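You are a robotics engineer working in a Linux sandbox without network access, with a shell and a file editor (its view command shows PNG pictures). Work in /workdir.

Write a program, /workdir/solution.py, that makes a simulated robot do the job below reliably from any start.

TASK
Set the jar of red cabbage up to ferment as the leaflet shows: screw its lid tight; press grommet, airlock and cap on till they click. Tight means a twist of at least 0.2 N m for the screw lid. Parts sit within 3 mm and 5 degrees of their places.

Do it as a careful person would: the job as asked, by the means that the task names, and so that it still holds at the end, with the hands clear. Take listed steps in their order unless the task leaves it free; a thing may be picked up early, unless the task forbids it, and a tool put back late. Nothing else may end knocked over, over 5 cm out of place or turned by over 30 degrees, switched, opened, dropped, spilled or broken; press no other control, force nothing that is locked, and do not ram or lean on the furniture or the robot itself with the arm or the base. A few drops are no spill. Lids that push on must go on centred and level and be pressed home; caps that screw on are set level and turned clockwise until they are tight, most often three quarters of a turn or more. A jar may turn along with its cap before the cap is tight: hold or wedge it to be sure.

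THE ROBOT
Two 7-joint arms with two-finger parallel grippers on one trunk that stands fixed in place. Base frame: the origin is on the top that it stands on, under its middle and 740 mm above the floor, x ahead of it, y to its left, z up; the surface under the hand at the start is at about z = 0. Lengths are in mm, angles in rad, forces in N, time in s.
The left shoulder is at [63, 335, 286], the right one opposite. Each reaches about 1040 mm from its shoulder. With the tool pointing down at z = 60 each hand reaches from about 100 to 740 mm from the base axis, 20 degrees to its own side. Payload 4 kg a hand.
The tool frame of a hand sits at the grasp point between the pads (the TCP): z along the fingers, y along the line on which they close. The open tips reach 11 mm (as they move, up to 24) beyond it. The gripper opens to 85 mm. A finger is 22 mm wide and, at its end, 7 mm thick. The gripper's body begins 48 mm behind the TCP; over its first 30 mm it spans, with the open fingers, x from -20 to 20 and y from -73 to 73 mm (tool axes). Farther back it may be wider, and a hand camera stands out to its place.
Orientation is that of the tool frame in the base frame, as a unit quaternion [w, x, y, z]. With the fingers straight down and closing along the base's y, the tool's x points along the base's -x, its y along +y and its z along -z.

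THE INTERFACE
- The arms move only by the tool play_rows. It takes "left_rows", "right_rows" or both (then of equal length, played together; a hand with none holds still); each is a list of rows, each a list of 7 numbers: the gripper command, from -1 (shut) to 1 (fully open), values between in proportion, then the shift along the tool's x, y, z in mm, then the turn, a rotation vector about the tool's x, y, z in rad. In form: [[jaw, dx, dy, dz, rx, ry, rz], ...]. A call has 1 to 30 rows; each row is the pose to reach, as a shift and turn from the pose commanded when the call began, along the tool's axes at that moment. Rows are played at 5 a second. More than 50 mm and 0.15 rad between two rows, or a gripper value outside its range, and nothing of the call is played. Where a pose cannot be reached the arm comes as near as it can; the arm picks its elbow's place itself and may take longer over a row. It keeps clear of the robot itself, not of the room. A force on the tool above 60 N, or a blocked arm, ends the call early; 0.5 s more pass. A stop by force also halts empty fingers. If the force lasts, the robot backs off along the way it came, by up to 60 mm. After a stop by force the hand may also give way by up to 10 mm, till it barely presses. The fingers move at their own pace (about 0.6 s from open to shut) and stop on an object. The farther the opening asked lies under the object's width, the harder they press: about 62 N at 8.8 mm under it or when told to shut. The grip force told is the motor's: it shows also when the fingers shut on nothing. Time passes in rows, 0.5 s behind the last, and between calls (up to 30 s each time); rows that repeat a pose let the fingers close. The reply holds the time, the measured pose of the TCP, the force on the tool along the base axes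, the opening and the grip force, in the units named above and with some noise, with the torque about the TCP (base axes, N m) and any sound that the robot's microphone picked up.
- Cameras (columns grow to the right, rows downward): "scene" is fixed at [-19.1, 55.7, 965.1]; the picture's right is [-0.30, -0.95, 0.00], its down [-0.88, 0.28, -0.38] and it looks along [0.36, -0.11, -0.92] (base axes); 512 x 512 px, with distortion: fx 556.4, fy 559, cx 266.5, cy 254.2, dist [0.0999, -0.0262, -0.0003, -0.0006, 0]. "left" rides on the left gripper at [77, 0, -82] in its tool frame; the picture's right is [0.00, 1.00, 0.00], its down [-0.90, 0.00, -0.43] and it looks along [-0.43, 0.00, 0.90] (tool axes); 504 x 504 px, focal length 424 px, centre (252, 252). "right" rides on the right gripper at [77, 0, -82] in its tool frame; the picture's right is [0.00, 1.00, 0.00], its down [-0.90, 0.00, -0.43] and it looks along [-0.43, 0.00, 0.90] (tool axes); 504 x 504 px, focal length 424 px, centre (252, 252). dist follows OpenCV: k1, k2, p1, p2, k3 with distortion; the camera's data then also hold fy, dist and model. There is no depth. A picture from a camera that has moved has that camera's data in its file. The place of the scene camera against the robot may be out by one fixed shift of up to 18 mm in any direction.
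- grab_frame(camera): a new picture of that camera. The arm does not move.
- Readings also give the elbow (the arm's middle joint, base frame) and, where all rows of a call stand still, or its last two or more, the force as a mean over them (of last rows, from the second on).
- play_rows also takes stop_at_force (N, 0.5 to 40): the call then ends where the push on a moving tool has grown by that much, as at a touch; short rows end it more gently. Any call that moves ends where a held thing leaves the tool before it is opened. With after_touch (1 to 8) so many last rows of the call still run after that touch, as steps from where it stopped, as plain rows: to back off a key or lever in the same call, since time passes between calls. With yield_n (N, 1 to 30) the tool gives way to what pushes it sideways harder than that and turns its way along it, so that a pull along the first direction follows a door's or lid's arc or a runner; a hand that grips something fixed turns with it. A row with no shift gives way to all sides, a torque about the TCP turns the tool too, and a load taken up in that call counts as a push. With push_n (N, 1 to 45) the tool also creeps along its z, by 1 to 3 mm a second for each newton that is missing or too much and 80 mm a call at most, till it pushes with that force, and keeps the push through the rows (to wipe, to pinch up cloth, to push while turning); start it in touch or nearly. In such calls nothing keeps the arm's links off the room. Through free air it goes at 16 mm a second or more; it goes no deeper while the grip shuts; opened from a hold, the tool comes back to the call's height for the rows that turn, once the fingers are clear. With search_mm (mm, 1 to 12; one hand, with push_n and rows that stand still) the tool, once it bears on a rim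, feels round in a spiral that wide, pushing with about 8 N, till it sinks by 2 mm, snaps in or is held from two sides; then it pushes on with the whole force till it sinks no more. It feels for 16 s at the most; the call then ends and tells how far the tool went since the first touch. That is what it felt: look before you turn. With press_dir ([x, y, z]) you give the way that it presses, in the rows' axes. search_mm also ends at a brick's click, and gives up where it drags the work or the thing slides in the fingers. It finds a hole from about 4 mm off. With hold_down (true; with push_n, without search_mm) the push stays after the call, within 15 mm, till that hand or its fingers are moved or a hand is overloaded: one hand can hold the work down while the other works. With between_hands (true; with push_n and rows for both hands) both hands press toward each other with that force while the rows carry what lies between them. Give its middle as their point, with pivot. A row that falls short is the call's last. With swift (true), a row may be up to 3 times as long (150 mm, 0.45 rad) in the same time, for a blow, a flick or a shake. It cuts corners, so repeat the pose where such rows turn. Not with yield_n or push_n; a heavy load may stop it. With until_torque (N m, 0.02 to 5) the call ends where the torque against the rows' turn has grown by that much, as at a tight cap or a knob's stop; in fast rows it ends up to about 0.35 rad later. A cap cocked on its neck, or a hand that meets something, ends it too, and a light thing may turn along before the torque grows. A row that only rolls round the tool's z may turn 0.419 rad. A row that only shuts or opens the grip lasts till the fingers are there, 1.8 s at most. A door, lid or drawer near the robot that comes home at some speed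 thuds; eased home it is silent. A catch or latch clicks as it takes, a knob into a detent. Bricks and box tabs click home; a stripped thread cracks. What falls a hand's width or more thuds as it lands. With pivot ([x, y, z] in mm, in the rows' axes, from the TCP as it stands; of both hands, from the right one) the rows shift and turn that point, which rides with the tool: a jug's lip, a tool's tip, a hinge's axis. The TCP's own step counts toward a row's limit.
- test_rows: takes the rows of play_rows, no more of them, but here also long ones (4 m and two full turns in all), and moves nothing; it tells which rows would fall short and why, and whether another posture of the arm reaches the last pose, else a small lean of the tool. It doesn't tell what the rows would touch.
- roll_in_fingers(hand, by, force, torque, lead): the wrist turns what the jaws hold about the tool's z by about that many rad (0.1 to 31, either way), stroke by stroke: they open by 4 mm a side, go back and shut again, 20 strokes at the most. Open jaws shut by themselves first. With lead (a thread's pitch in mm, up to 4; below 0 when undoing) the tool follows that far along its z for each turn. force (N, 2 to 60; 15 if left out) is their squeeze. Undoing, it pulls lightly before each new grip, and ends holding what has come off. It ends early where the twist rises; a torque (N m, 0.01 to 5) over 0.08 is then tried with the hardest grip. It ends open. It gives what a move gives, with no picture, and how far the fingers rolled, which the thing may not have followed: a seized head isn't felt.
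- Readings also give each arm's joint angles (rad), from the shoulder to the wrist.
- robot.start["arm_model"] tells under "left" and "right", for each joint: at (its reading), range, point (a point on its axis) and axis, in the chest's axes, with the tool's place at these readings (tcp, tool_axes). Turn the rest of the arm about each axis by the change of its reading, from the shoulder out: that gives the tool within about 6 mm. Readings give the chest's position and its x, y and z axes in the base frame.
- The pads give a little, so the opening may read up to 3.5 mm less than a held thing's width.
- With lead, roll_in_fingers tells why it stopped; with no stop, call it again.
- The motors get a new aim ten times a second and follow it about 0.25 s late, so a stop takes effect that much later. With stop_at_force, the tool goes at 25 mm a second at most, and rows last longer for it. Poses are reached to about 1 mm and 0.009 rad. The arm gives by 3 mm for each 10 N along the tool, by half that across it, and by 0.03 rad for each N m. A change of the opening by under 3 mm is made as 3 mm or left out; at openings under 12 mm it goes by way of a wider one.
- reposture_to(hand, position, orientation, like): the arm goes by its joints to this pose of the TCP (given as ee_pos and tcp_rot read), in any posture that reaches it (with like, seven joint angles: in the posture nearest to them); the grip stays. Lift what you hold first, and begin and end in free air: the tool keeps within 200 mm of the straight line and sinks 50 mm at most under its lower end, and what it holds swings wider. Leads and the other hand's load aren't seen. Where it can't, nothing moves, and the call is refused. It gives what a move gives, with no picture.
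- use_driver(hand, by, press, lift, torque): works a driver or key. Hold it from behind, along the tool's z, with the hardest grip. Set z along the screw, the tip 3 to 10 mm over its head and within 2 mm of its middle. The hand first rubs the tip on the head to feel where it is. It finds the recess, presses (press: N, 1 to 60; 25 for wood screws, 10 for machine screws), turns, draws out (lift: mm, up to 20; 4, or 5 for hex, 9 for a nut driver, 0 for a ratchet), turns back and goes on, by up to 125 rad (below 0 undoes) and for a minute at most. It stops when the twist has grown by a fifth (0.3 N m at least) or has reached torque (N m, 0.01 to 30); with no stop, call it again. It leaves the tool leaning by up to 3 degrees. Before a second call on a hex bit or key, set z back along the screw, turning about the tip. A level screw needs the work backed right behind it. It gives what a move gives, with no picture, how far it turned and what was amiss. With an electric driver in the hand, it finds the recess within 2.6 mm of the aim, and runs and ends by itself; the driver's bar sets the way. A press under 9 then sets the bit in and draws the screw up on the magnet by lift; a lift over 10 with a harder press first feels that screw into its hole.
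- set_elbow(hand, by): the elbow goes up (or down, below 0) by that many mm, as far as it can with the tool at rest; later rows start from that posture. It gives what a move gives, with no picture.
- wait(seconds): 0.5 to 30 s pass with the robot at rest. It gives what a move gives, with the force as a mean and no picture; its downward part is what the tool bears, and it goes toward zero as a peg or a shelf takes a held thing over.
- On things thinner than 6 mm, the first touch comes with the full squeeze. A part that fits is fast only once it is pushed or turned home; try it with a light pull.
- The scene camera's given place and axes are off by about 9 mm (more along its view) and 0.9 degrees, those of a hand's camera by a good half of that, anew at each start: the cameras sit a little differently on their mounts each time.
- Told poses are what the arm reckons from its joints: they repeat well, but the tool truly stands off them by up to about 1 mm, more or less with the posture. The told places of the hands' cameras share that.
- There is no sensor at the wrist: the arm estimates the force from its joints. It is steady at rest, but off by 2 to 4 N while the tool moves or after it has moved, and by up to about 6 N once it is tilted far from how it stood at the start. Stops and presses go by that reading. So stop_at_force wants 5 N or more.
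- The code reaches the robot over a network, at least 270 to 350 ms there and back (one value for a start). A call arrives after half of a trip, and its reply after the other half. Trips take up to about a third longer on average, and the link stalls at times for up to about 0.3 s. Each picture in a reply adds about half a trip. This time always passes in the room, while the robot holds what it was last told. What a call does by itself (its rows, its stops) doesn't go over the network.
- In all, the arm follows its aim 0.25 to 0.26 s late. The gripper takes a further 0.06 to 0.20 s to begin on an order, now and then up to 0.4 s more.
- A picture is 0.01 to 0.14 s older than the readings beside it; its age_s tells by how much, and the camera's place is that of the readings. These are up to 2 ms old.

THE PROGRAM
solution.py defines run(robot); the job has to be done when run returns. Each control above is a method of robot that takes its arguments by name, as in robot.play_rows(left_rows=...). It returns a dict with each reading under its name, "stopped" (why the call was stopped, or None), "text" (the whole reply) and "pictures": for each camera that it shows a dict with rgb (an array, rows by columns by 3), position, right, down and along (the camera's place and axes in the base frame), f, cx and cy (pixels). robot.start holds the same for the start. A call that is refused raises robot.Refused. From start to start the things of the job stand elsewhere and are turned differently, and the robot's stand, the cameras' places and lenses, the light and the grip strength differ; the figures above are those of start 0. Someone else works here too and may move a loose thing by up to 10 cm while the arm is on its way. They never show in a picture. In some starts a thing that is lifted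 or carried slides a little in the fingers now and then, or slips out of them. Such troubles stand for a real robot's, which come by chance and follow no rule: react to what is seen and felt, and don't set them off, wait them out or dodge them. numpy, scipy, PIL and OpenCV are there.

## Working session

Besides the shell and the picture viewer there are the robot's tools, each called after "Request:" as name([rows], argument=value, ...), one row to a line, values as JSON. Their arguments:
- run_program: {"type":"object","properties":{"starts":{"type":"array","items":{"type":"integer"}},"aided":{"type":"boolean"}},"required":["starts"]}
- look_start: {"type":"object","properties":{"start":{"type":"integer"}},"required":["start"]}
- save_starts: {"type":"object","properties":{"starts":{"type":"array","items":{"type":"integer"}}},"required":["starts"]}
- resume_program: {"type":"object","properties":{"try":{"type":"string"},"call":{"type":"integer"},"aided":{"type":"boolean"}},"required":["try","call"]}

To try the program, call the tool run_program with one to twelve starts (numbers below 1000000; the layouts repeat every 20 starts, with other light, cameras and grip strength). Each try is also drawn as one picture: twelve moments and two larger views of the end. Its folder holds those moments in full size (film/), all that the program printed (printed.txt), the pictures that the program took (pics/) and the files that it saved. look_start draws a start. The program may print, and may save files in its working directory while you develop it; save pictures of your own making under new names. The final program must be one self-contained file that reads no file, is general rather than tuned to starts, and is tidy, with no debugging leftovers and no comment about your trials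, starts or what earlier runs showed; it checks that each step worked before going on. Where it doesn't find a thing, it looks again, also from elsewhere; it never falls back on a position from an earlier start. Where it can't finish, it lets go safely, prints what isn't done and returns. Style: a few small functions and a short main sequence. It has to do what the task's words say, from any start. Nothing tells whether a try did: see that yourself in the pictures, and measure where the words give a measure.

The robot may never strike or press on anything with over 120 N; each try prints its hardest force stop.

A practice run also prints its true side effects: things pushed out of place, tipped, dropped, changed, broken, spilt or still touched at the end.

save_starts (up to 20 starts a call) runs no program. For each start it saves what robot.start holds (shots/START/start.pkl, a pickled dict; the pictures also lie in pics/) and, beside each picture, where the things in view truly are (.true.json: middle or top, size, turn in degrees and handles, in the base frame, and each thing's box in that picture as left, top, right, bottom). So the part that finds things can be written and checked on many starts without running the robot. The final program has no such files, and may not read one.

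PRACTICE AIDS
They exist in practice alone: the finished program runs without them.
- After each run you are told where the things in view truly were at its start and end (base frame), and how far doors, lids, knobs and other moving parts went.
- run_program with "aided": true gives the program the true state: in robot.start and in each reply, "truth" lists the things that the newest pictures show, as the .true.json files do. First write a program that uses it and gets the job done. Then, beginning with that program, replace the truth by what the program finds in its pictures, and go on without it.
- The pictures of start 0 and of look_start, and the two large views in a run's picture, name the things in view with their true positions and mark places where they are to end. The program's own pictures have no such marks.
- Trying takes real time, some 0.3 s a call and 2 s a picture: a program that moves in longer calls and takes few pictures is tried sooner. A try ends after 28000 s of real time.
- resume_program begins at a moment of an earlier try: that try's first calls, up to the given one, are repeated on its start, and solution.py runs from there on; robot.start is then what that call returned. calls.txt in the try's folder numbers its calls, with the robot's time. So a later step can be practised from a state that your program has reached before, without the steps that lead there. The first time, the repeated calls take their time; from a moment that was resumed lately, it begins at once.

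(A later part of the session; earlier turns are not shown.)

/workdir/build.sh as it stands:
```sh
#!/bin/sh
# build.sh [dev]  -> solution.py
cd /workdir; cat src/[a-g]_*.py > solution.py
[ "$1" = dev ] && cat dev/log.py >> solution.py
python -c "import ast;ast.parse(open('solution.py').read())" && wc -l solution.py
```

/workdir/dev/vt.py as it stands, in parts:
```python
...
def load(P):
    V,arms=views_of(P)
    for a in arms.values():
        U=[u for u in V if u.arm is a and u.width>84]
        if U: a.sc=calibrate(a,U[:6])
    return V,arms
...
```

```bash
cd /workdir && cut -c1-170 runs/071_start152/log.txt | head -44
```

```text
  1   300    . play r [296.7 -76.2 204. ] F [ 4.   0.5 -0.2] Tz -0.06 w 5.5 g40 q [0.1 0.8]   
  2   302    . play r [296.7 -76.1 203.7] F [ 4.1  0.5 -0.2] Tz -0.05 w 5.2 g40 q [0.1 0.8]   
  2   302 >> set_on  right sealing ring
  3   302 fit pic0 sealing ring 0.66/65/67 moved [0.  0.  0.4] tilt 0.3 err [0.2 1.  0.5] true [333.0, -77.0, 189.0] tilt 1
  4   304    . play r [296.8 -76.1 234.5] F [4.  1.2 1.2] Tz -0.11 w 5.2 g40 q [0.1 0.8]   
  5   306    . play r [ 296.4 -130.9  234.4] F [ 3.1  1.6 -0.3] Tz 0.03 w 5.2 g40 q [0.1 0.9]   
  6   306 fit pic1 sealing ring 0.69/69/72 moved [-0.1 -0.  -0. ] tilt 1.1 err [0.3 0.5 0.7] true [332.0, -131.0, 219.0] tilt 0
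  6   306 fit pic1 jar 0.44 moved [-3.8 -0.5  0. ] tilt 0.0 err [0.9 0.4 0. ] true [328.0, -77.0, 70.0] tilt 0
  7   308    . play r [292.2 -76.6 172.5] F [3.7 0.4 0.9] Tz 0.08 w 5.2 g40 q [0.1 0.8]   
  8   308 fit pic2 sealing ring 0.65/64/66 moved [ 0.2 -0.1 -0.1] tilt 0.7 err [1.  1.2 0.8] true [328.0, -78.0, 157.0] tilt 0
  9   310    . play r [292.6 -76.6 171.1] F [3.  0.8 0.5] Tz 0.1 w 5.2 g40 q [0.1 0.8]   
 10   312    . play r [293.  -76.6 164.3] F [ 3.3 -0.2  3.2] Tz -0.02 w 5.2 g40 q [0.1 0.8] stop  the force on the tool changed by as 
 11   314    . play r [292.7 -76.5 164.3] F [2.3 0.2 1.9] Tz 0.01 w 12.9 g0 q [0.1 0.8]   
 12   316    . play r [292.5 -76.3 146.6] F [2.7 0.2 2.9] Tz -0.04 w 12.9 g0 q [0.1 0.8] stop  
 13   318    . play r [292.4 -76.4 146.6] F [ 1.5 -1.   0.6] Tz 0.0 w 12.9 g0 q [0.1 0.8]   
 14   321    . play r [292.7 -76.6 191.9] F [ 2.4 -0.8 -0.1] Tz -0.04 w 12.9 g0 q [0.1 0.8]   
 15   323    . play r [292.7 -76.6 191.7] F [ 2.1 -0.7 -1.4] Tz 0.02 w 0.0 g34 q [0.1 0.8]   
 16   325    . play r [292.6 -76.9 222.5] F [ 2.2 -0.8 -0.7] Tz -0.02 w 0.0 g34 q [0.1 0.8]   
 16   325 >> settle_ring  right sealing ring
 16   325 >> inspect  right sealing ring  
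 17   327    . play r [291.7 -76.7 340.5] F [ 1.4  0.9 -2.3] Tz -0.02 w 0.0 g33 q [0.1 0.7]   
 18   329    . repo r [328.6 -76.5 339.4] F [ 2.6 -0.5  0. ] Tz -0.04 w 0.0 g34 q [-0.   0.8]   
 19   331    . play r [329.  -76.8 203.6] F [2.9 0.3 1.7] Tz -0.03 w 84.7 g0 q [-0.   0.8]   
 20   331 fit pic3 sealing ring 0.86/60/85 moved [2.3 0.1 0.4] tilt 6.0 err [0.5 0.4 0.6] true [331.0, -77.0, 141.0] tilt 6
 21   333    . play r [330.3 -76.9 172.9] F [ 1.3 -1.8  1.7] Tz 0.06 w 84.7 g0 q [-0.   0.8]   
 22   336    . play r [330.4 -77.  144.6] F [ 4.1 -0.2  3.1] Tz 0.09 w 84.7 g0 q [-0.   0.8] stop  
 23   338    . play r [328.8 -76.8 146. ] F [ 0.5 -1.3  4.2] Tz 0.1 w 77.7 g3 q [-0.   0.8]   
 24   340    . play r [328.5 -76.8 146.1] F [4.2 0.1 0.2] Tz 0.05 w 85.1 g0 q [-0.1  0.8]   
 25   343    . play r [330.9 -77.1 173.3] F [ 3.3 -1.5 -1. ] Tz -0.05 w 85.1 g0 q [-0.1  0.8]   
 26   348    . play r [330.3 -76.7 172.6] F [2.1 0.4 1.7] Tz -0.01 w 85.1 g0 q [ 0.3 -0.6]   
 27   351    . play r [330.2 -76.8 144.9] F [3.  0.2 1.9] Tz 0.15 w 85.1 g0 q [ 0.3 -0.6] stop  
 28   353    . play r [330.2 -76.8 144.9] F [3.  0.2 1.9] Tz 0.16 w 77.3 g0 q [ 0.3 -0.6]   
 29   355    . play r [330.2 -76.8 144.9] F [3.  0.2 1.8] Tz 0.16 w 85.1 g0 q [ 0.3 -0.6]   
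 30   358    . play r [330.  -76.6 172.9] F [ 3.5  1.  -2.8] Tz -0.2 w 85.1 g0 q [ 0.3 -0.6]   
 30   358 >> inspect  right sealing ring 
 31   360    . play r [330.6 -76.5 339.7] F [ 4.6 -0.8 -0.5] Tz -0.02 w 84.7 g0 q [ 0.3 -0.7]   
 32   364    . repo r [329.1 -76.3 340. ] F [4.8 0.9 1.5] Tz -0.05 w 85.1 g0 q [0. 0.]   
 33   366    . play r [329.2 -76.9 195.9] F [ 1.3 -2.4  2.2] Tz -0.11 w 85.1 g0 q [-0. -0.]   
 34   366 fit pic4 sealing ring 0.77/77/77 moved [ 0.1 -0.1  0.3] tilt 0.0 err [0.  1.3 0.5] true [329.0, -78.0, 137.0] tilt 0
 35   370    . play r [328.7 -77.2 256.2] F [ 1.9  0.5 -0.6] Tz -0.09 w 85.1 g0 q [-0. -0.]   
 36   372    . play r [329.  -76.4 340.5] F [ 3.8  1.2 -1. ] Tz 0.05 w 85.1 g0 q [-0. -0.]   
 37   378    . repo r [  59.7 -640.1  379.9] F [ 4.2 -0.3  1.6] Tz -0.02 w 85.1 g0 q [0.2 0. ]   
```

```bash
cd /workdir && python - <<'E'
import pickle,numpy as np,cv2
P=pickle.load(open('runs/067_start147/pics.pkl','rb'))
best=[]
for i,p in enumerate(P):
    for t in p['truth']:
        if t['name']=='leaflet' and t.get('centre',[999])[0]<600:
            b=t['box']; best.append(((b[2]-b[0])*(b[3]-b[1]),i))
best.sort(reverse=True); print(best[:6])
im=cv2.imread('start0/pics/000_scene.png')
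ims=[cv2.resize(P[i]['rgb'][...,::-1],(600,600)) for _,i in best[:2]]
s=cv2.imread('runs/067_start147/film/'+sorted(__import__('os').listdir('runs/067_start147/film'))[-3]); print(sorted(__import__('os').listdir('runs/067_start147/film')), s.shape)
cv2.imwrite('tmp/m.png',cv2.resize(s[0:260,230:512],None,fx=3.6,fy=3.6,interpolation=cv2.INTER_CUBIC))
E
```

```text
Traceback (most recent call last):
  File "<stdin>", line 7, in <module>
KeyError: 'box'
```

View /workdir/tmp/m.png

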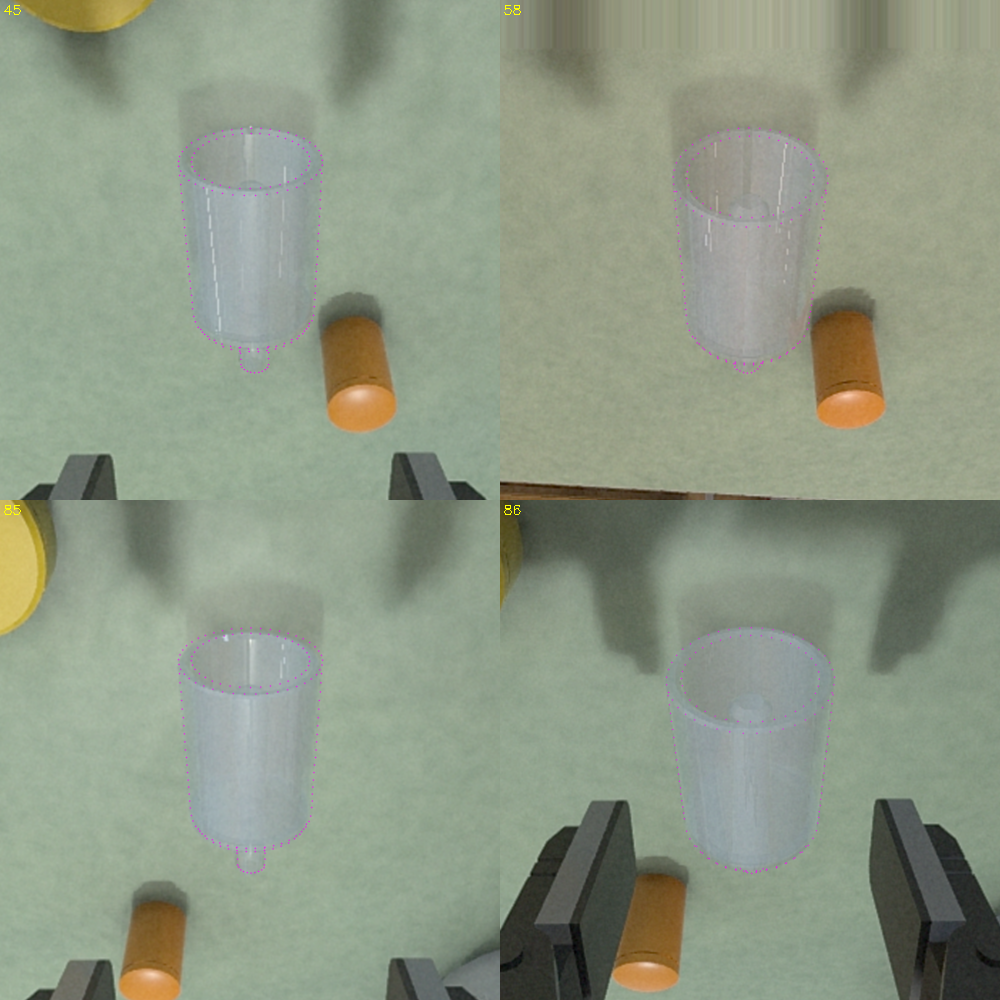

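```bash
cd /workdir && ls runs/067_start152/film && python - <<'E'
import cv2,os,numpy as np
d='runs/067_start152/film/'; f=sorted(os.listdir(d))[7]; s=cv2.imread(d+f); print(f,s.shape)
k=s.shape[0]/512
M=cv2.getRotationMatrix2D((365*k,145*k),30,3.6/k); M[:,2]+=np.array([500-365*k,340-145*k])
cv2.imwrite('tmp/m.png',cv2.warpAffine(s,M,(1000,680),flags=cv2.INTER_CUBIC))
E
```

```text
00_0s.png
01_36s.png
02_64s.png
03_134s.png
04_163s.png
05_206s.png
06_249s.png
07_315s.png
08_376s.png
09_509s.png
10_609s.png
11_767s.png
07_315s.png (400, 640, 3)
```

View /workdir/tmp/m.png

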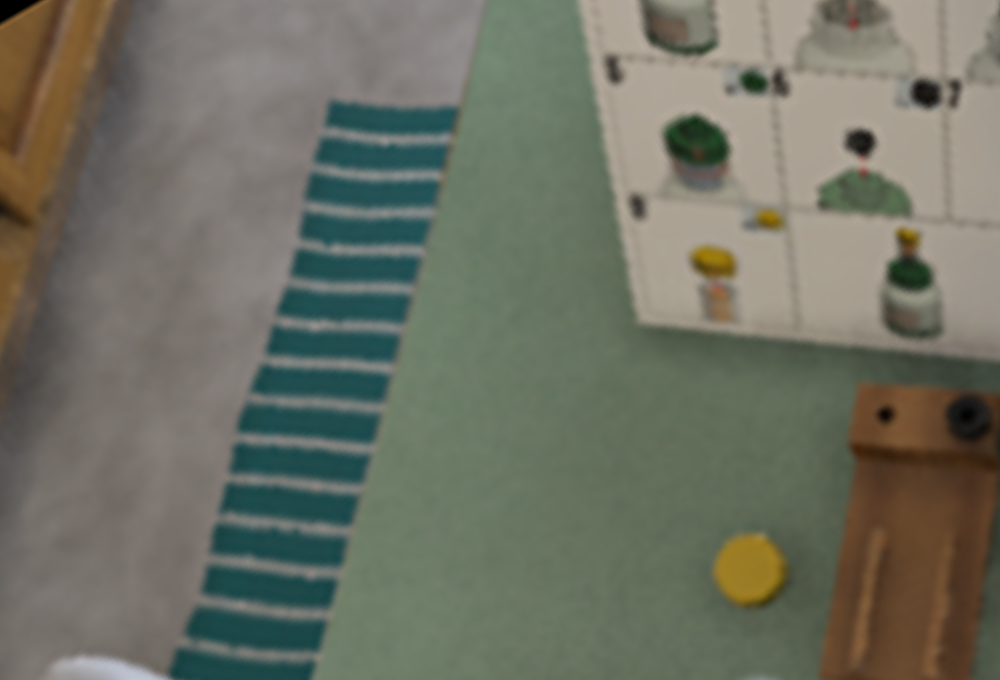

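```bash
cd /workdir && ./build.sh dev && python -c "import solution" && awk 'length>120{print FILENAME": "FNR}' src/*
```

```text
1475 solution.py
```

Request:
run_program(starts=[157,158,159,160,161,162,163,164,165,166,167,175], aided=true)

```text
start 157: the program ran to its end; ended at 1039 s after 388 calls; force stops 0; side effects: none; picture: runs/072_start157/film.png
truly, at the start (base frame, mm): jar of red cabbage middle [309.0, -63.0, 70.0], turned -100.0 degrees; press grid middle [376.0, -354.0, 16.0], turned -65.0 degrees; stoneware weight middle [318.0, -266.0, 13.0], turned -82.0 degrees; sealing ring middle [242.0, 122.0, 19.0], turned -115.0 degrees; float middle [162.0, 248.0, 17.0], turned -125.0 degrees; screw lid middle [152.0, -191.0, 22.0], turned 99.0 degrees; grommet middle [330.0, 50.0, 36.0], turned -115.0 degrees; airlock cup middle [174.0, -38.0, 18.0], turned -147.0 degrees; airlock cap middle [321.0, 258.0, 8.0], turned -10.0 degrees; leaflet middle [525.0, 68.0, 133.0], turned -89.0 degrees; drying rest middle [283.0, 102.0, 17.0], turned -115.0 degrees; leaflet middle [721.0, 130.0, 133.0], turned 90.0 degrees; orange t-shirt middle [757.0, -269.0, 36.0], its own corners (two of the hem, then the upper outer ends) [[836.0, -264.0, 5.0], [764.0, -272.0, 5.0], [708.0, -171.0, 5.0], [812.0, -346.0, 5.0]], the middle of its top edge [673.0, -246.0, 9.0], 20% lying open
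truly, at the end (base frame, mm): jar of red cabbage middle [310.0, -64.0, 70.0], turned -101.0 degrees; float middle [310.0, -64.0, 205.0], turned -123.0 degrees; screw lid middle [310.0, -64.0, 142.0], turned -83.0 degrees; grommet middle [310.0, -64.0, 166.0], turned -114.0 degrees; airlock cup middle [310.0, -64.0, 190.0], turned 60.0 degrees; airlock cap middle [310.0, -64.0, 222.0], turned -9.0 degrees; knurled nut middle [255.0, -540.0, 205.0], turned -90.0 degrees; copper hopper middle [255.0, -540.0, 144.0], turned -90.0 degrees; coffee mill middle [255.0, -540.0, 103.0], turned -90.0 degrees; grounds drawer middle [237.0, -540.0, 44.0], turned -90.0 degrees; scrap tray middle [240.0, -705.0, 14.0], turned -90.0 degrees
airlock cup: it slipped out of the fingers

start 158: the program ran to its end; ended at 912 s after 346 calls; force stops 0; side effects: none; picture: runs/072_start158/film.png
truly, at the start (base frame, mm): jar of red cabbage middle [285.0, -114.0, 70.0], turned -90.0 degrees; press grid middle [319.0, -265.0, 16.0], turned -62.0 degrees; stoneware weight middle [95.0, -184.0, 13.0], turned 174.0 degrees; sealing ring middle [174.0, 75.0, 19.0], turned -111.0 degrees; float middle [215.0, 189.0, 17.0], turned 47.0 degrees; screw lid middle [206.0, -262.0, 22.0], turned -153.0 degrees; grommet middle [267.0, 11.0, 36.0], turned -111.0 degrees; airlock cup middle [247.0, 183.0, 18.0], turned -73.0 degrees; airlock cap middle [329.0, 118.0, 8.0], turned -32.0 degrees; leaflet middle [479.0, 30.0, 133.0], turned -90.0 degrees; drying rest middle [216.0, 59.0, 17.0], turned -111.0 degrees; orange t-shirt middle [707.0, -319.0, 36.0], its own corners (two of the hem, then the upper outer ends) [[786.0, -314.0, 5.0], [714.0, -322.0, 5.0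], [658.0, -221.0, 5.0], [762.0, -396.0, 5.0]], the middle of its top edge [623.0, -296.0, 9.0], 20% lying open; leaflet middle [671.0, 80.0, 133.0], turned 90.0 degrees; enamel basin middle [710.0, -310.0, 40.0], turned 90.0 degrees
truly, at the end (base frame, mm): jar of red cabbage middle [285.0, -116.0, 70.0], turned -90.0 degrees; float middle [287.0, -115.0, 204.0], turned 53.0 degrees; screw lid middle [285.0, -116.0, 142.0], turned 20.0 degrees; grommet middle [285.0, -116.0, 166.0], turned -105.0 degrees; airlock cup middle [285.0, -116.0, 190.0], turned -69.0 degrees; airlock cap middle [285.0, -116.0, 222.0], turned -34.0 degrees; knurled nut middle [205.0, -590.0, 205.0], turned -90.0 degrees; copper hopper middle [205.0, -590.0, 144.0], turned -90.0 degrees; coffee mill middle [205.0, -590.0, 103.0], turned -90.0 degrees; grounds drawer middle [187.0, -590.0, 44.0], turned -90.0 degrees; scrap tray middle [190.0, -755.0, 14.0], turned -90.0 degrees; new burr middle [170.0, -460.0, 41.0], turned -90.0 degrees

start 159: the program ran to its end; ended at 898 s after 338 calls; force stops 0; side effects: none; picture: runs/072_start159/film.png
truly, at the start (base frame, mm): jar of red cabbage middle [231.0, -90.0, 70.0], turned -99.0 degrees; press grid middle [308.0, -229.0, 16.0], turned 4.0 degrees; stoneware weight middle [400.0, -336.0, 13.0], turned 64.0 degrees; sealing ring middle [183.0, 47.0, 19.0], turned -89.0 degrees; float middle [123.0, 259.0, 17.0], turned -34.0 degrees; screw lid middle [260.0, -343.0, 22.0], turned 76.0 degrees; grommet middle [294.0, 22.0, 36.0], turned -89.0 degrees; airlock cup middle [208.0, -212.0, 18.0], turned -115.0 degrees; airlock cap middle [77.0, 200.0, 8.0], turned 112.0 degrees; leaflet middle [467.0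, 4.0, 133.0], turned -88.0 degrees; leaflet middle [671.0, 80.0, 133.0], turned 90.0 degrees; drying rest middle [228.0, 48.0, 17.0], turned -89.0 degrees
truly, at the end (base frame, mm): jar of red cabbage middle [232.0, -91.0, 70.0], turned -100.0 degrees; float middle [232.0, -91.0, 204.0], turned -36.0 degrees; screw lid middle [232.0, -91.0, 142.0], turned -113.0 degrees; grommet middle [232.0, -91.0, 166.0], turned -90.0 degrees; airlock cup middle [232.0, -91.0, 190.0], turned 91.0 degrees; airlock cap middle [232.0, -91.0, 222.0], turned 112.0 degrees; knurled nut middle [205.0, -590.0, 205.0], turned -90.0 degrees; copper hopper middle [205.0, -590.0, 144.0], turned -90.0 degrees; coffee mill middle [205.0, -590.0, 103.0], turned -90.0 degrees; grounds drawer middle [187.0, -590.0, 44.0], turned -90.0 degrees; scrap tray middle [190.0, -755.0, 14.0], turned -90.0 degrees; new burr middle [170.0, -460.0, 41.0], turned -90.0 degrees

start 160: the program ran to its end; ended at 1373 s after 479 calls; force stops 0; side effects: none; picture: runs/072_start160/film.png
truly, at the start (base frame, mm): jar of red cabbage middle [268.0, -102.0, 70.0], turned -90.0 degrees; press grid middle [478.0, -232.0, 16.0], turned 173.0 degrees; stoneware weight middle [384.0, -371.0, 13.0], turned 63.0 degrees; sealing ring middle [186.0, 112.0, 19.0], turned -90.0 degrees; float middle [430.0, -145.0, 17.0], turned -90.0 degrees; screw lid middle [301.0, -233.0, 22.0], turned -8.0 degrees; grommet middle [296.0, 86.0, 36.0], turned -90.0 degrees; airlock cup middle [321.0, 183.0, 18.0], turned 48.0 degrees; airlock cap middle [156.0, -37.0, 8.0], turned 179.0 degrees; knurled nut middle [255.0, -590.0, 205.0], turned -90.0 degrees; copper hopper middle [255.0,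 -590.0, 144.0], turned -90.0 degrees; leaflet middle [454.0, 94.0, 133.0], turned -90.0 degrees; coffee mill middle [255.0, -590.0, 103.0], turned -90.0 degrees; leaflet middle [721.0, 80.0, 133.0], turned 90.0 degrees; orange t-shirt middle [757.0, -319.0, 36.0], its own corners (two of the hem, then the upper outer ends) [[836.0, -314.0, 5.0], [764.0, -322.0, 5.0], [708.0, -221.0, 5.0], [812.0, -396.0, 5.0]], the middle of its top edge [673.0, -296.0, 9.0], 20% lying open; drying rest middle [231.0, 113.0, 17.0], turned -90.0 degrees
truly, at the end (base frame, mm): jar of red cabbage middle [266.0, -104.0, 70.0], turned -88.0 degrees; screw lid middle [266.0, -104.0, 142.0], turned 170.0 degrees; grommet middle [266.0, -104.0, 166.0], turned -90.0 degrees; airlock cup middle [266.0, -104.0, 190.0], turned -179.0 degrees; airlock cap middle [266.0, -104.0, 222.0], turned 179.0 degrees; knurled nut middle [255.0, -590.0, 205.0], turned -90.0 degrees; copper hopper middle [255.0, -590.0, 144.0], turned -90.0 degrees; coffee mill middle [255.0, -590.0, 103.0], turned -90.0 degrees; grounds drawer middle [237.0, -590.0, 44.0], turned -90.0 degrees; scrap tray middle [240.0, -755.0, 14.0], turned -90.0 degrees; new burr middle [220.0, -460.0, 41.0], turned -90.0 degrees
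weight: the weight is not where it was
weight: it slipped out of the fingers
airlock cup: it slipped out of the fingers

start 161: the program ran to its end; ended at 841 s after 258 calls; force stops 0; side effects: none; picture: runs/072_start161/film.png
truly, at the start (base frame, mm): jar of red cabbage middle [280.0, -29.0, 70.0], turned -88.0 degrees; press grid middle [355.0, -247.0, 16.0], turned -90.0 degrees; stoneware weight middle [181.0, -161.0, 13.0], turned -171.0 degrees; sealing ring middle [260.0, 100.0, 19.0], turned -90.0 degrees; float middle [182.0, 239.0, 17.0], turned 13.0 degrees; screw lid middle [226.0, -281.0, 22.0], turned 58.0 degrees; grommet middle [370.0, 73.0, 36.0], turned -90.0 degrees; airlock cup middle [247.0, 191.0, 18.0], turned 142.0 degrees; airlock cap middle [134.0, -26.0, 8.0], turned -89.0 degrees; leaflet middle [529.0, 80.0, 133.0], turned -90.0 degrees; drying rest middle [305.0, 100.0, 17.0], turned -90.0 degrees
truly, at the end (base frame, mm): jar of red cabbage middle [278.0, -30.0, 70.0], turned -88.0 degrees; press grid middle [277.0, -30.0, 121.0], turned -90.0 degrees; stoneware weight middle [278.0, -30.0, 122.0], turned -167.0 degrees; sealing ring middle [278.0, -30.0, 137.0], turned -92.0 degrees; float middle [182.0, 239.0, 17.0], turned 13.0 degrees; screw lid middle [374.0, -448.0, 22.0], turned 8.0 degrees; grommet middle [370.0, 73.0, 36.0], turned -90.0 degrees; airlock cup middle [247.0, 191.0, 18.0], turned 142.0 degrees; airlock cap middle [134.0, -26.0, 8.0], turned -89.0 degrees; knurled nut middle [255.0, -540.0, 205.0], turned -90.0 degrees; copper hopper middle [255.0, -540.0, 144.0], turned -90.0 degrees; coffee mill middle [255.0, -540.0, 103.0], turned -90.0 degrees; grounds drawer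 middle [237.0, -540.0, 44.0], turned -90.0 degrees; scrap tray middle [240.0, -705.0, 14.0], turned -90.0 degrees
screw lid: it slipped out of the fingers
screw lid: it slipped out of the fingers
screw lid: not found: screw lid
Not done: screw lid, grommet, airlock cup, float, airlock cap

start 162: the program ran to its end; ended at 903 s after 343 calls; force stops 0; side effects: none; picture: runs/072_start162/film.png
truly, at the start (base frame, mm): jar of red cabbage middle [325.0, 14.0, 70.0], turned -111.0 degrees; press grid middle [445.0, -201.0, 16.0], turned 171.0 degrees; stoneware weight middle [285.0, -226.0, 13.0], turned 79.0 degrees; sealing ring middle [260.0, 150.0, 19.0], turned -90.0 degrees; float middle [166.0, 223.0, 17.0], turned -128.0 degrees; screw lid middle [104.0, -133.0, 22.0], turned -109.0 degrees; grommet middle [370.0, 123.0, 36.0], turned -90.0 degrees; airlock cup middle [249.0, 238.0, 18.0], turned -10.0 degrees; airlock cap middle [200.0, -19.0, 8.0], turned -127.0 degrees; leaflet middle [521.0, 122.0, 133.0], turned -92.0 degrees; drying rest middle [305.0, 150.0, 17.0], turned -90.0 degrees; leaflet middle [721.0, 180.0, 133.0], turned 90.0 degrees; knurled nut middle [255.0, -490.0, 205.0], turned -90.0 degrees; orange t-shirt middle [757.0, -219.0, 36.0], its own corners (two of the hem, then the upper outer ends) [[836.0, -214.0, 5.0], [764.0, -222.0, 5.0], [708.0, -121.0, 5.0], [812.0, -296.0, 5.0]], the middle of its top edge [673.0, -196.0, 9.0], 20% lying open; new burr middle [220.0, -360.0, 41.0], turned -90.0 degrees; enamel basin middle [760.0, -210.0, 40.0], turned 90.0 degrees
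truly, at the end (base frame, mm): jar of red cabbage middle [325.0, 15.0, 70.0], turned -111.0 degrees; screw lid middle [325.0, 15.0, 142.0], turned 64.0 degrees; grommet middle [325.0, 15.0, 166.0], turned -90.0 degrees; airlock cup middle [325.0, 15.0, 190.0], turned 164.0 degrees; airlock cap middle [325.0, 15.0, 222.0], turned -127.0 degrees; knurled nut middle [255.0, -490.0, 205.0], turned -90.0 degrees; copper hopper middle [255.0, -490.0, 144.0], turned -90.0 degrees; coffee mill middle [255.0, -490.0, 103.0], turned -90.0 degrees; grounds drawer middle [237.0, -490.0, 44.0], turned -90.0 degrees; scrap tray middle [240.0, -655.0, 14.0], turned -90.0 degrees

start 163: the program ran to its end; ended at 1007 s after 370 calls; force stops 0; side effects: none; picture: runs/072_start163/film.png
truly, at the start (base frame, mm): jar of red cabbage middle [301.0, 64.0, 70.0], turned -95.0 degrees; press grid middle [403.0, -177.0, 16.0], turned -14.0 degrees; stoneware weight middle [305.0, -236.0, 13.0], turned 117.0 degrees; sealing ring middle [256.0, 210.0, 19.0], turned -89.0 degrees; float middle [30.0, 125.0, 17.0], turned 179.0 degrees; screw lid middle [173.0, -60.0, 22.0], turned 178.0 degrees; grommet middle [367.0, 185.0, 36.0], turned -89.0 degrees; airlock cup middle [272.0, 357.0, 18.0], turned -53.0 degrees; airlock cap middle [192.0, 56.0, 8.0], turned 24.0 degrees; leaflet middle [518.0, 166.0, 133.0], turned -88.0 degrees; knurled nut middle [255.0, -440.0, 205.0], turned -90.0 degrees; drying rest middle [301.0, 211.0, 17.0], turned -89.0 degrees; copper hopper middle [255.0, -440.0, 144.0], turned -90.0 degrees; leaflet middle [721.0, 230.0, 133.0], turned 90.0 degrees; new burr middle [220.0, -310.0, 41.0], turned -90.0 degrees
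truly, at the end (base frame, mm): jar of red cabbage middle [302.0, 65.0, 70.0], turned -95.0 degrees; stoneware weight middle [301.0, 65.0, 122.0], turned 114.0 degrees; screw lid middle [302.0, 65.0, 142.0], turned -10.0 degrees; grommet middle [302.0, 65.0, 166.0], turned -90.0 degrees; airlock cup middle [302.0, 65.0, 190.0], turned 164.0 degrees; airlock cap middle [302.0, 65.0, 222.0], turned 29.0 degrees; knurled nut middle [255.0, -440.0, 205.0], turned -90.0 degrees; copper hopper middle [255.0, -440.0, 144.0], turned -90.0 degrees; scrap tray middle [240.0, -605.0, 14.0], turned -90.0 degrees; coffee mill middle [255.0, -440.0, 103.0], turned -90.0 degrees; grounds drawer middle [237.0, -440.0, 44.0], turned -90.0 degrees
press grid: the press grid is not where it was

start 164: the program ran to its end; ended at 1170 s after 417 calls; force stops 0; side effects: none; picture: runs/072_start164/film.png
truly, at the start (base frame, mm): jar of red cabbage middle [297.0, -6.0, 70.0], turned -87.0 degrees; press grid middle [333.0, -161.0, 16.0], turned -104.0 degrees; stoneware weight middle [422.0, -168.0, 13.0], turned 27.0 degrees; sealing ring middle [227.0, 146.0, 19.0], turned -76.0 degrees; float middle [167.0, 5.0, 17.0], turned 109.0 degrees; screw lid middle [125.0, -120.0, 22.0], turned 72.0 degrees; grommet middle [340.0, 147.0, 36.0], turned -76.0 degrees; airlock cup middle [183.0, 288.0, 18.0], turned 88.0 degrees; airlock cap middle [331.0, 289.0, 8.0], turned 153.0 degrees; leaflet middle [518.0, 123.0, 133.0], turned -90.0 degrees; drying rest middle [271.0, 157.0, 17.0], turned -76.0 degrees; leaflet middle [721.0, 180.0, 133.0], turned 90.0 degrees
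truly, at the end (base frame, mm): jar of red cabbage middle [298.0, -5.0, 70.0], turned -86.0 degrees; float middle [298.0, -6.0, 204.0], turned 107.0 degrees; screw lid middle [298.0, -5.0, 142.0], turned -114.0 degrees; grommet middle [298.0, -5.0, 166.0], turned -75.0 degrees; airlock cup middle [298.0, -5.0, 190.0], turned 123.0 degrees; airlock cap middle [298.0, -5.0, 222.0], turned 154.0 degrees; knurled nut middle [255.0, -490.0, 205.0], turned -90.0 degrees; copper hopper middle [255.0, -490.0, 144.0], turned -90.0 degrees; coffee mill middle [255.0, -490.0, 103.0], turned -90.0 degrees; grounds drawer middle [237.0, -490.0, 44.0], turned -90.0 degrees; scrap tray middle [240.0, -655.0, 14.0], turned -90.0 degrees
weight: it slipped out of the fingers
airlock cup: it slipped out of the fingers

start 165: the program ran to its end; ended at 902 s after 339 calls; force stops 0; side effects: none; picture: runs/072_start165/film.png
truly, at the start (base frame, mm): jar of red cabbage middle [269.0, -46.0, 70.0], turned -83.0 degrees; press grid middle [280.0, -270.0, 16.0], turned 141.0 degrees; stoneware weight middle [95.0, -106.0, 13.0], turned -92.0 degrees; sealing ring middle [141.0, 110.0, 19.0], turned -93.0 degrees; float middle [119.0, 5.0, 17.0], turned 100.0 degrees; screw lid middle [430.0, -236.0, 22.0], turned 81.0 degrees; grommet middle [250.0, 77.0, 36.0], turned -93.0 degrees; airlock cup middle [334.0, 265.0, 18.0], turned 159.0 degrees; airlock cap middle [148.0, 208.0, 8.0], turned -48.0 degrees; leaflet middle [523.0, 61.0, 133.0], turned -91.0 degrees; drying rest middle [186.0, 107.0, 17.0], turned -93.0 degrees
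truly, at the end (base frame, mm): jar of red cabbage middle [270.0, -46.0, 70.0], turned -83.0 degrees; stoneware weight middle [269.0, -46.0, 122.0], turned -90.0 degrees; float middle [271.0, -46.0, 204.0], turned 98.0 degrees; screw lid middle [270.0, -46.0, 142.0], turned -107.0 degrees; grommet middle [270.0, -46.0, 166.0], turned -90.0 degrees; airlock cup middle [270.0, -46.0, 190.0], turned 150.0 degrees; airlock cap middle [270.0, -46.0, 222.0], turned -48.0 degrees; knurled nut middle [255.0, -540.0, 205.0], turned -90.0 degrees; copper hopper middle [255.0, -540.0, 144.0], turned -90.0 degrees; coffee mill middle [255.0, -540.0, 103.0], turned -90.0 degrees; grounds drawer middle [237.0, -540.0, 44.0], turned -90.0 degrees; scrap tray middle [240.0, -705.0, 14.0], turned -90.0 degrees

start 166: the program ran to its end; ended at 890 s after 337 calls; force stops 0; side effects: none; picture: runs/072_start166/film.png
truly, at the start (base frame, mm): jar of red cabbage middle [284.0, -27.0, 70.0], turned -68.0 degrees; press grid middle [90.0, -75.0, 16.0], turned -113.0 degrees; stoneware weight middle [473.0, -132.0, 13.0], turned -168.0 degrees; sealing ring middle [222.0, 115.0, 19.0], turned -85.0 degrees; float middle [132.0, 222.0, 17.0], turned 87.0 degrees; screw lid middle [211.0, -250.0, 22.0], turned 170.0 degrees; grommet middle [334.0, 97.0, 36.0], turned -85.0 degrees; airlock cup middle [319.0, 245.0, 18.0], turned -50.0 degrees; airlock cap middle [290.0, 326.0, 8.0], turned -120.0 degrees; leaflet middle [529.0, 130.0, 133.0], turned -90.0 degrees; drying rest middle [267.0, 118.0, 17.0], turned -85.0 degrees; leaflet middle [721.0, 180.0, 133.0], turned 90.0 degrees
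truly, at the end (base frame, mm): jar of red cabbage middle [285.0, -27.0, 70.0], turned -69.0 degrees; stoneware weight middle [285.0, -27.0, 122.0], turned -168.0 degrees; float middle [286.0, -28.0, 204.0], turned 85.0 degrees; screw lid middle [285.0, -27.0, 142.0], turned -20.0 degrees; grommet middle [285.0, -27.0, 166.0], turned -89.0 degrees; airlock cup middle [285.0, -27.0, 190.0], turned 150.0 degrees; airlock cap middle [285.0, -27.0, 222.0], turned -119.0 degrees; knurled nut middle [255.0, -490.0, 205.0], turned -90.0 degrees; copper hopper middle [255.0, -490.0, 144.0], turned -90.0 degrees; coffee mill middle [255.0, -490.0, 103.0], turned -90.0 degrees; grounds drawer middle [237.0, -490.0, 44.0], turned -90.0 degrees; scrap tray middle [240.0, -655.0, 14.0], turned -90.0 degrees

start 167: the program ran to its end; ended at 882 s after 344 calls; force stops 0; side effects: none; picture: runs/072_start167/film.png
truly, at the start (base frame, mm): jar of red cabbage middle [332.0, -30.0, 70.0], turned -96.0 degrees; press grid middle [327.0, -224.0, 16.0], turned 162.0 degrees; stoneware weight middle [454.0, -225.0, 13.0], turned 5.0 degrees; sealing ring middle [191.0, 99.0, 19.0], turned -89.0 degrees; float middle [351.0, 204.0, 17.0], turned -148.0 degrees; screw lid middle [161.0, -118.0, 22.0], turned -126.0 degrees; grommet middle [302.0, 75.0, 36.0], turned -89.0 degrees; airlock cup middle [174.0, 239.0, 18.0], turned 97.0 degrees; airlock cap middle [273.0, 218.0, 8.0], turned 98.0 degrees; leaflet middle [529.0, 80.0, 133.0], turned -90.0 degrees; drying rest middle [236.0, 100.0, 17.0], turned -89.0 degrees; leaflet middle [721.0, 130.0, 133.0], turned 90.0 degrees; orange t-shirt middle [757.0, -269.0, 36.0], its own corners (two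 of the hem, then the upper outer ends) [[836.0, -264.0, 5.0], [764.0, -272.0, 5.0], [708.0, -171.0, 5.0], [812.0, -346.0, 5.0]], the middle of its top edge [673.0, -246.0, 9.0], 20% lying open
truly, at the end (base frame, mm): jar of red cabbage middle [332.0, -30.0, 70.0], turned -96.0 degrees; stoneware weight middle [332.0, -30.0, 122.0], turned 5.0 degrees; screw lid middle [332.0, -30.0, 142.0], turned 46.0 degrees; grommet middle [332.0, -30.0, 166.0], turned -90.0 degrees; airlock cup middle [332.0, -30.0, 190.0], turned 135.0 degrees; airlock cap middle [332.0, -30.0, 222.0], turned 97.0 degrees; knurled nut middle [255.0, -540.0, 205.0], turned -90.0 degrees; copper hopper middle [255.0, -540.0, 144.0], turned -90.0 degrees; coffee mill middle [255.0, -540.0, 103.0], turned -90.0 degrees; grounds drawer middle [237.0, -540.0, 44.0], turned -90.0 degrees; scrap tray middle [240.0, -705.0, 14.0], turned -90.0 degrees

start 175: the program ran to its end; ended at 894 s after 344 calls; force stops 0; side effects: none; picture: runs/072_start175/film.png
truly, at the start (base frame, mm): jar of red cabbage middle [318.0, -42.0, 70.0], turned -92.0 degrees; press grid middle [363.0, -284.0, 16.0], turned -21.0 degrees; stoneware weight middle [176.0, -82.0, 13.0], turned 8.0 degrees; sealing ring middle [197.0, 103.0, 19.0], turned -77.0 degrees; float middle [227.0, 341.0, 17.0], turned -159.0 degrees; screw lid middle [197.0, -258.0, 22.0], turned 76.0 degrees; grommet middle [310.0, 101.0, 36.0], turned -77.0 degrees; airlock cup middle [266.0, 305.0, 18.0], turned -82.0 degrees; airlock cap middle [314.0, 226.0, 8.0], turned -90.0 degrees; leaflet middle [529.0, 80.0, 133.0], turned -90.0 degrees; drying rest middle [241.0, 113.0, 17.0], turned -77.0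 degrees; leaflet middle [721.0, 130.0, 133.0], turned 90.0 degrees
truly, at the end (base frame, mm): jar of red cabbage middle [319.0, -42.0, 70.0], turned -92.0 degrees; stoneware weight middle [318.0, -41.0, 122.0], turned 7.0 degrees; screw lid middle [319.0, -42.0, 142.0], turned -112.0 degrees; grommet middle [319.0, -42.0, 166.0], turned -75.0 degrees; airlock cup middle [319.0, -42.0, 190.0], turned 150.0 degrees; airlock cap middle [319.0, -42.0, 222.0], turned -90.0 degrees; knurled nut middle [255.0, -540.0, 205.0], turned -90.0 degrees; copper hopper middle [255.0, -540.0, 144.0], turned -90.0 degrees; coffee mill middle [255.0, -540.0, 103.0], turned -90.0 degrees; grounds drawer middle [237.0, -540.0, 44.0], turned -90.0 degrees; scrap tray middle [240.0, -705.0, 14.0], turned -90.0 degrees
```

```bash
cd /workdir; grep -a -A200 ">> take.*lid" runs/072_start161/log.txt | grep -a -v "repo . \[ *2[0-9][0-9].*1[23][0-9]\.. *3[34]\|search \(drying\|grom\|airl\|float\|leaf\)" | cut -c1-190 | head -80
```

```text
119   335 >> take  screw lid
119   335 plan left lean 0.00 open 54 handicap 0.0 tool z [  0.  -0. -10.]
120   339    . play r [280.2 -29.2 340.3] F [-0.1  1.3 -0.1] Tz -0.13 w 85.3 g0 q [-0. -0.]   
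121   346    . repo r [  60.5 -639.9  379.7] F [0.5 0.2 1.1] Tz -0.04 w 85.3 g0 q [0.1 0. ]   
122   356    . repo l [ 216.5 -247.3  339.5] F [-0.1  1.2  0.5] Tz -0.07 w 85.3 g0 q [ 0.  -2.1]   
123   365    . play l [ 225.5 -281.3  139.5] F [-0.1  0.6  0. ] Tz 0.0 w 54.0 g0 q [ 0.  -2.1] stop  
124   365 fit pic31 screw lid 0.78 moved [-0.2 -0.1  0. ] tilt 0.0 err [-0.7 -0.5  0. ] true [226.0, -281.0, 22.0] tilt 0
125   369    . play l [ 225.1 -281.    80. ] F [0.4 1.  0.7] Tz 0.11 w 54.0 g0 q [ 0.  -2.1] stop  
126   369 fit pic32 screw lid 0.74 moved [ 0.  -0.2  0. ] tilt 0.0 err [-0.7 -0.7  0. ] true [226.0, -281.0, 22.0] tilt 0
127   372    . play l [ 225.2 -281.4   78. ] F [-0.1  1.1  0. ] Tz -0.05 w 54.0 g0 q [ 0.  -2.1]   
128   374    . play l [ 225.2 -281.5   50.1] F [1.  0.3 0.3] Tz 0.08 w 54.0 g0 q [ 0.  -2.1] stop  
129   376    . play l [ 225.2 -281.6   50.2] F [0.6 0.7 0.7] Tz 0.05 w 38.9 g33 q [ 0.  -2.1]   
130   378    . play l [ 225.5 -281.4  140.5] F [-0.3  0.7  0.5] Tz -0.05 w 29.5 g0 q [ 0.  -2.1]   the held thing left the tool; the co
131   379    . play l [ 225.5 -281.4  140.4] F [-0.2  0.7  0.5] Tz -0.05 w 29.5 g0 q [ 0.  -2.1]   
131   379 >> set_on  left screw lid
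131   379 !! set_on it slipped out of the fingers
132   382    . play l [ 225.5 -281.4  199.6] F [ 0.1 -0.2  0.2] Tz 0.03 w 29.5 g0 q [ 0.  -2.1]   
132   382 >> survey  
133   384    . play l [ 225.6 -281.4  199.9] F [-0.2  0.   0.4] Tz -0.02 w 85.3 g0 q [ 0.  -2.1]   
134   387    . play l [ 216.4 -247.   340. ] F [0.3 0.6 0.6] Tz -0.06 w 85.3 g0 q [ 0.  -2.1]   
147   433    . repo l [ 59.4 639.8 379.8] F [ 0.4  0.8 -0.1] Tz -0.11 w 85.3 g0 q [0.2 0. ]   
148   435    . play r [  60.5 -639.8  379.7] F [0.4 0.  1.1] Tz -0.06 w 85.3 g0 q [0.1 0. ]   
160   466 search sealing ring (array([277.7, -29.9, 137.2]), 0)  72
160   466 search screw lid (array([ 327.7, -359.4,   22. ]), 0)  23 47
160   466 >> take  screw lid
160   466 plan left lean 3.14 open 17 handicap 8.0 tool z [  0.  -0. -10.]
161   494    . repo r [  59.9 -639.9  380.3] F [1.6 0.7 0.4] Tz -0.01 w 85.3 g0 q [ 0.4 -0. ]   
162   501    . repo l [ 279.8 -226.1  339.4] F [0.  1.2 0.7] Tz 0.06 w 85.3 g0 q [-0.  -1.5]   
163   511    . play l [ 316.9 -320.   142.6] F [-0.2  0.8  1.4] Tz -0.06 w 16.6 g0 q [ 0.  -1.5] stop  
164   511 attitude screw lid 180.0 err ?
164   511 fit pic45 screw lid 0.54 moved [0. 0. 0.] tilt 0.0 err ?
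165   515    . play l [ 318.9 -319.7   82.5] F [0.4 0.6 1.9] Tz 0.06 w 16.6 g0 q [ 0.  -1.4] stop  
166   515 fit pic46 screw lid 0.59 moved [-0.9 -0.5  0. ] tilt 0.0 err ?
167   517    . play l [ 317.1 -319.7   80.7] F [1.1 0.3 0.4] Tz -0.05 w 16.6 g0 q [ 0.  -1.4]   
168   520    . play l [ 317.4 -319.6   52.9] F [1.6 0.9 0.2] Tz -0.08 w 16.6 g0 q [ 0.  -1.4] stop  
169   522    . play l [ 317.3 -319.7   53.3] F [1.4 1.  0.4] Tz -0.09 w 4.3 g30 q [ 0.  -1.4]   
170   524    . play l [ 317.8 -319.8  143.1] F [-0.4  1.8  0.5] Tz 0.01 w 4.3 g31 q [ 0.  -1.4]   
170   524 >> hand_over  left screw lid
171   524 fit pic47 screw lid 0.72/60/71 moved [0.1 0.7 1.2] tilt 0.6 err [0.1 0.2 0.9] true [328.0, -358.0, 112.0] tilt 180
172   528    . play l [ 289.7 -249.8  290.2] F [-0.1  0.7 -0.8] Tz -0.06 w 0.0 g26 q [ 0.  -1.4]  thud the held thing left the tool; the co
173   529    . play l [ 280.8 -226.   340.6] F [-0.4  0.2 -0.3] Tz -0.05 w 0.0 g27 q [ 0.  -1.4]   
174   535    . repo l [390.    0.4 419.9] F [-0.3  2.5 -0.2] Tz -0.2 w 0.0 g26 q [ 0.  -2.2]   
174   535 !! hand_over it slipped out of the fingers
174   535 >> survey  
175   537    . play l [389.9   0.1 419.7] F [-0.2  2.6 -0.2] Tz -0.22 w 85.3 g0 q [ 0.  -2.2]   
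188   584    . repo l [ 59.9 639.9 380.2] F [0.5 0.3 2. ] Tz -0.09 w 85.3 g0 q [ 0.5 -0. ]   
189   586    . play r [  60.1 -639.9  380.3] F [1.4 0.5 0.2] Tz -0.06 w 85.3 g0 q [ 0.4 -0. ]   
201   617 search sealing ring (array([277.7, -29.9, 137.2]), 0)  71
201   617 search screw lid None  55 23
201   617 >> survey  
202   642    . repo r [  59.8 -640.2  380.1] F [0.8 0.7 0.5] Tz 0.06 w 85.3 g0 q [ 0.5 -0. ]   
203   644    . play l [ 60.1 640.  380.2] F [0.6 0.2 1.9] Tz -0.11 w 85.3 g0 q [ 0.5 -0. ]   
204   652    . repo l [219.6  59.8 339.9] F [0.5 0.6 0.3] Tz -0.08 w 85.3 g0 q [-0.3  2.6]   
206   657    . repo l [219.9  59.9 340.3] F [0.5 0.4 0.1] Tz -0.05 w 85.3 g0 q [-0.3  1.6]   
208   661    . repo l [220.1  60.  339.9] F [-0.1 -0.2  0.8] Tz -0.01 w 85.3 g0 q [-0.3  0.5]   
210   666    . repo l [220.1  60.1 339.6] F [-1.3  0.2  0.9] Tz -0.1 w 85.3 g0 q [-0.3 -0.5]   
212   670    . repo l [220.   59.9 340.3] F [0.3 0.2 0.3] Tz -0.01 w 85.3 g0 q [-0.3 -1.6]   
214   675    . repo l [220.   60.1 339.8] F [-0.1  0.9  0. ] Tz -0.11 w 85.3 g0 q [-0.3 -2.6]   
216   684    . repo l [ 60.5 639.9 380.4] F [0.6 0.3 0.1] Tz -0.06 w 85.3 g0 q [ 0.2 -0. ]   
217   686    . play r [  60.  -640.2  380.1] F [0.6 0.8 0.3] Tz 0.06 w 85.3 g0 q [ 0.5 -0. ]   
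218   694    . repo r [219.9 -60.1 340. ] F [-0.4 -0.5  1. ] Tz -0.05 w 85.3 g0 q [-0.4 -2.6]   
220   699    . repo r [220.4 -59.9 340. ] F [-0.3 -0.9 -0.1] Tz -0.03 w 85.3 g0 q [-0.4 -1.6]   
222   704    . repo r [220.4 -59.9 339.7] F [-0.3  0.1  0.5] Tz -0.08 w 85.3 g0 q [-0.4 -0.5]   
224   708    . repo r [220.2 -59.8 340.1] F [-1.   0.8  1.2] Tz -0.04 w 85.3 g0 q [-0.5  0.5]   
226   713    . repo r [220.2 -59.8 339.7] F [-0.6 -0.5  0.5] Tz -0.09 w 85.3 g0 q [-0.5  1.5]   
228   718    . repo r [219.5 -60.1 339.7] F [-0.6  1.2 -0.2] Tz -0.12 w 85.3 g0 q [-0.1  2.6]   
229   718 search sealing ring (array([277.9, -30.1, 137.2]), 0)  74
229   718 search screw lid None  15 58 31
229   718 >> survey  
230   743    . repo r [  59.9 -640.1  379.7] F [1.5 1.1 0.1] Tz -0.06 w 85.3 g0 q [0.2 0. ]   
231   745    . play l [ 60.5 639.9 380.4] F [0.8 0.1 0.2] Tz -0.03 w 85.3 g0 q [ 0.2 -0. ]   
232   753    . repo l [359.5 199.8 340.2] F [0.7 1.2 1.3] Tz 0.1 w 85.3 g0 q [-0.2  2.6]   
234   758    . repo l [359.6 199.9 340. ] F [-0.5  0.9 -0.4] Tz -0.08 w 85.3 g0 q [-0.2  1.6]   
236   763    . repo l [359.7 200.1 339.8] F [0.2 1.2 0.7] Tz -0.09 w 85.3 g0 q [-0.1  0.5]   
238   767    . repo l [359.8 200.3 340. ] F [-0.6  0.5 -0.2] Tz 0.09 w 85.3 g0 q [-0.1 -0.5]   
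240   772    . repo l [360.2 200.  340. ] F [-0.5  0.7 -0.4] Tz -0.03 w 85.3 g0 q [-0.1 -1.6]   
242   776    . repo l [360.1 199.7 340.1] F [0.1 1.4 0.3] Tz 0.02 w 85.3 g0 q [-0.  -2.6]   
244   786    . repo l [ 59.8 639.7 379.9] F [0.3 0.9 0.3] Tz -0.15 w 85.3 g0 q [ 0.4 -0. ]   
245   787    . play r [  60.2 -640.1  379.7] F [1.3 0.8 0.1] Tz -0.08 w 85.3 g0 q [0.2 0. ]   
246   796    . repo r [ 360.1 -199.6  340.2] F [-1.  -0.4 -0.1] Tz -0.05 w 85.3 g0 q [-0.1 -2.6]   
```

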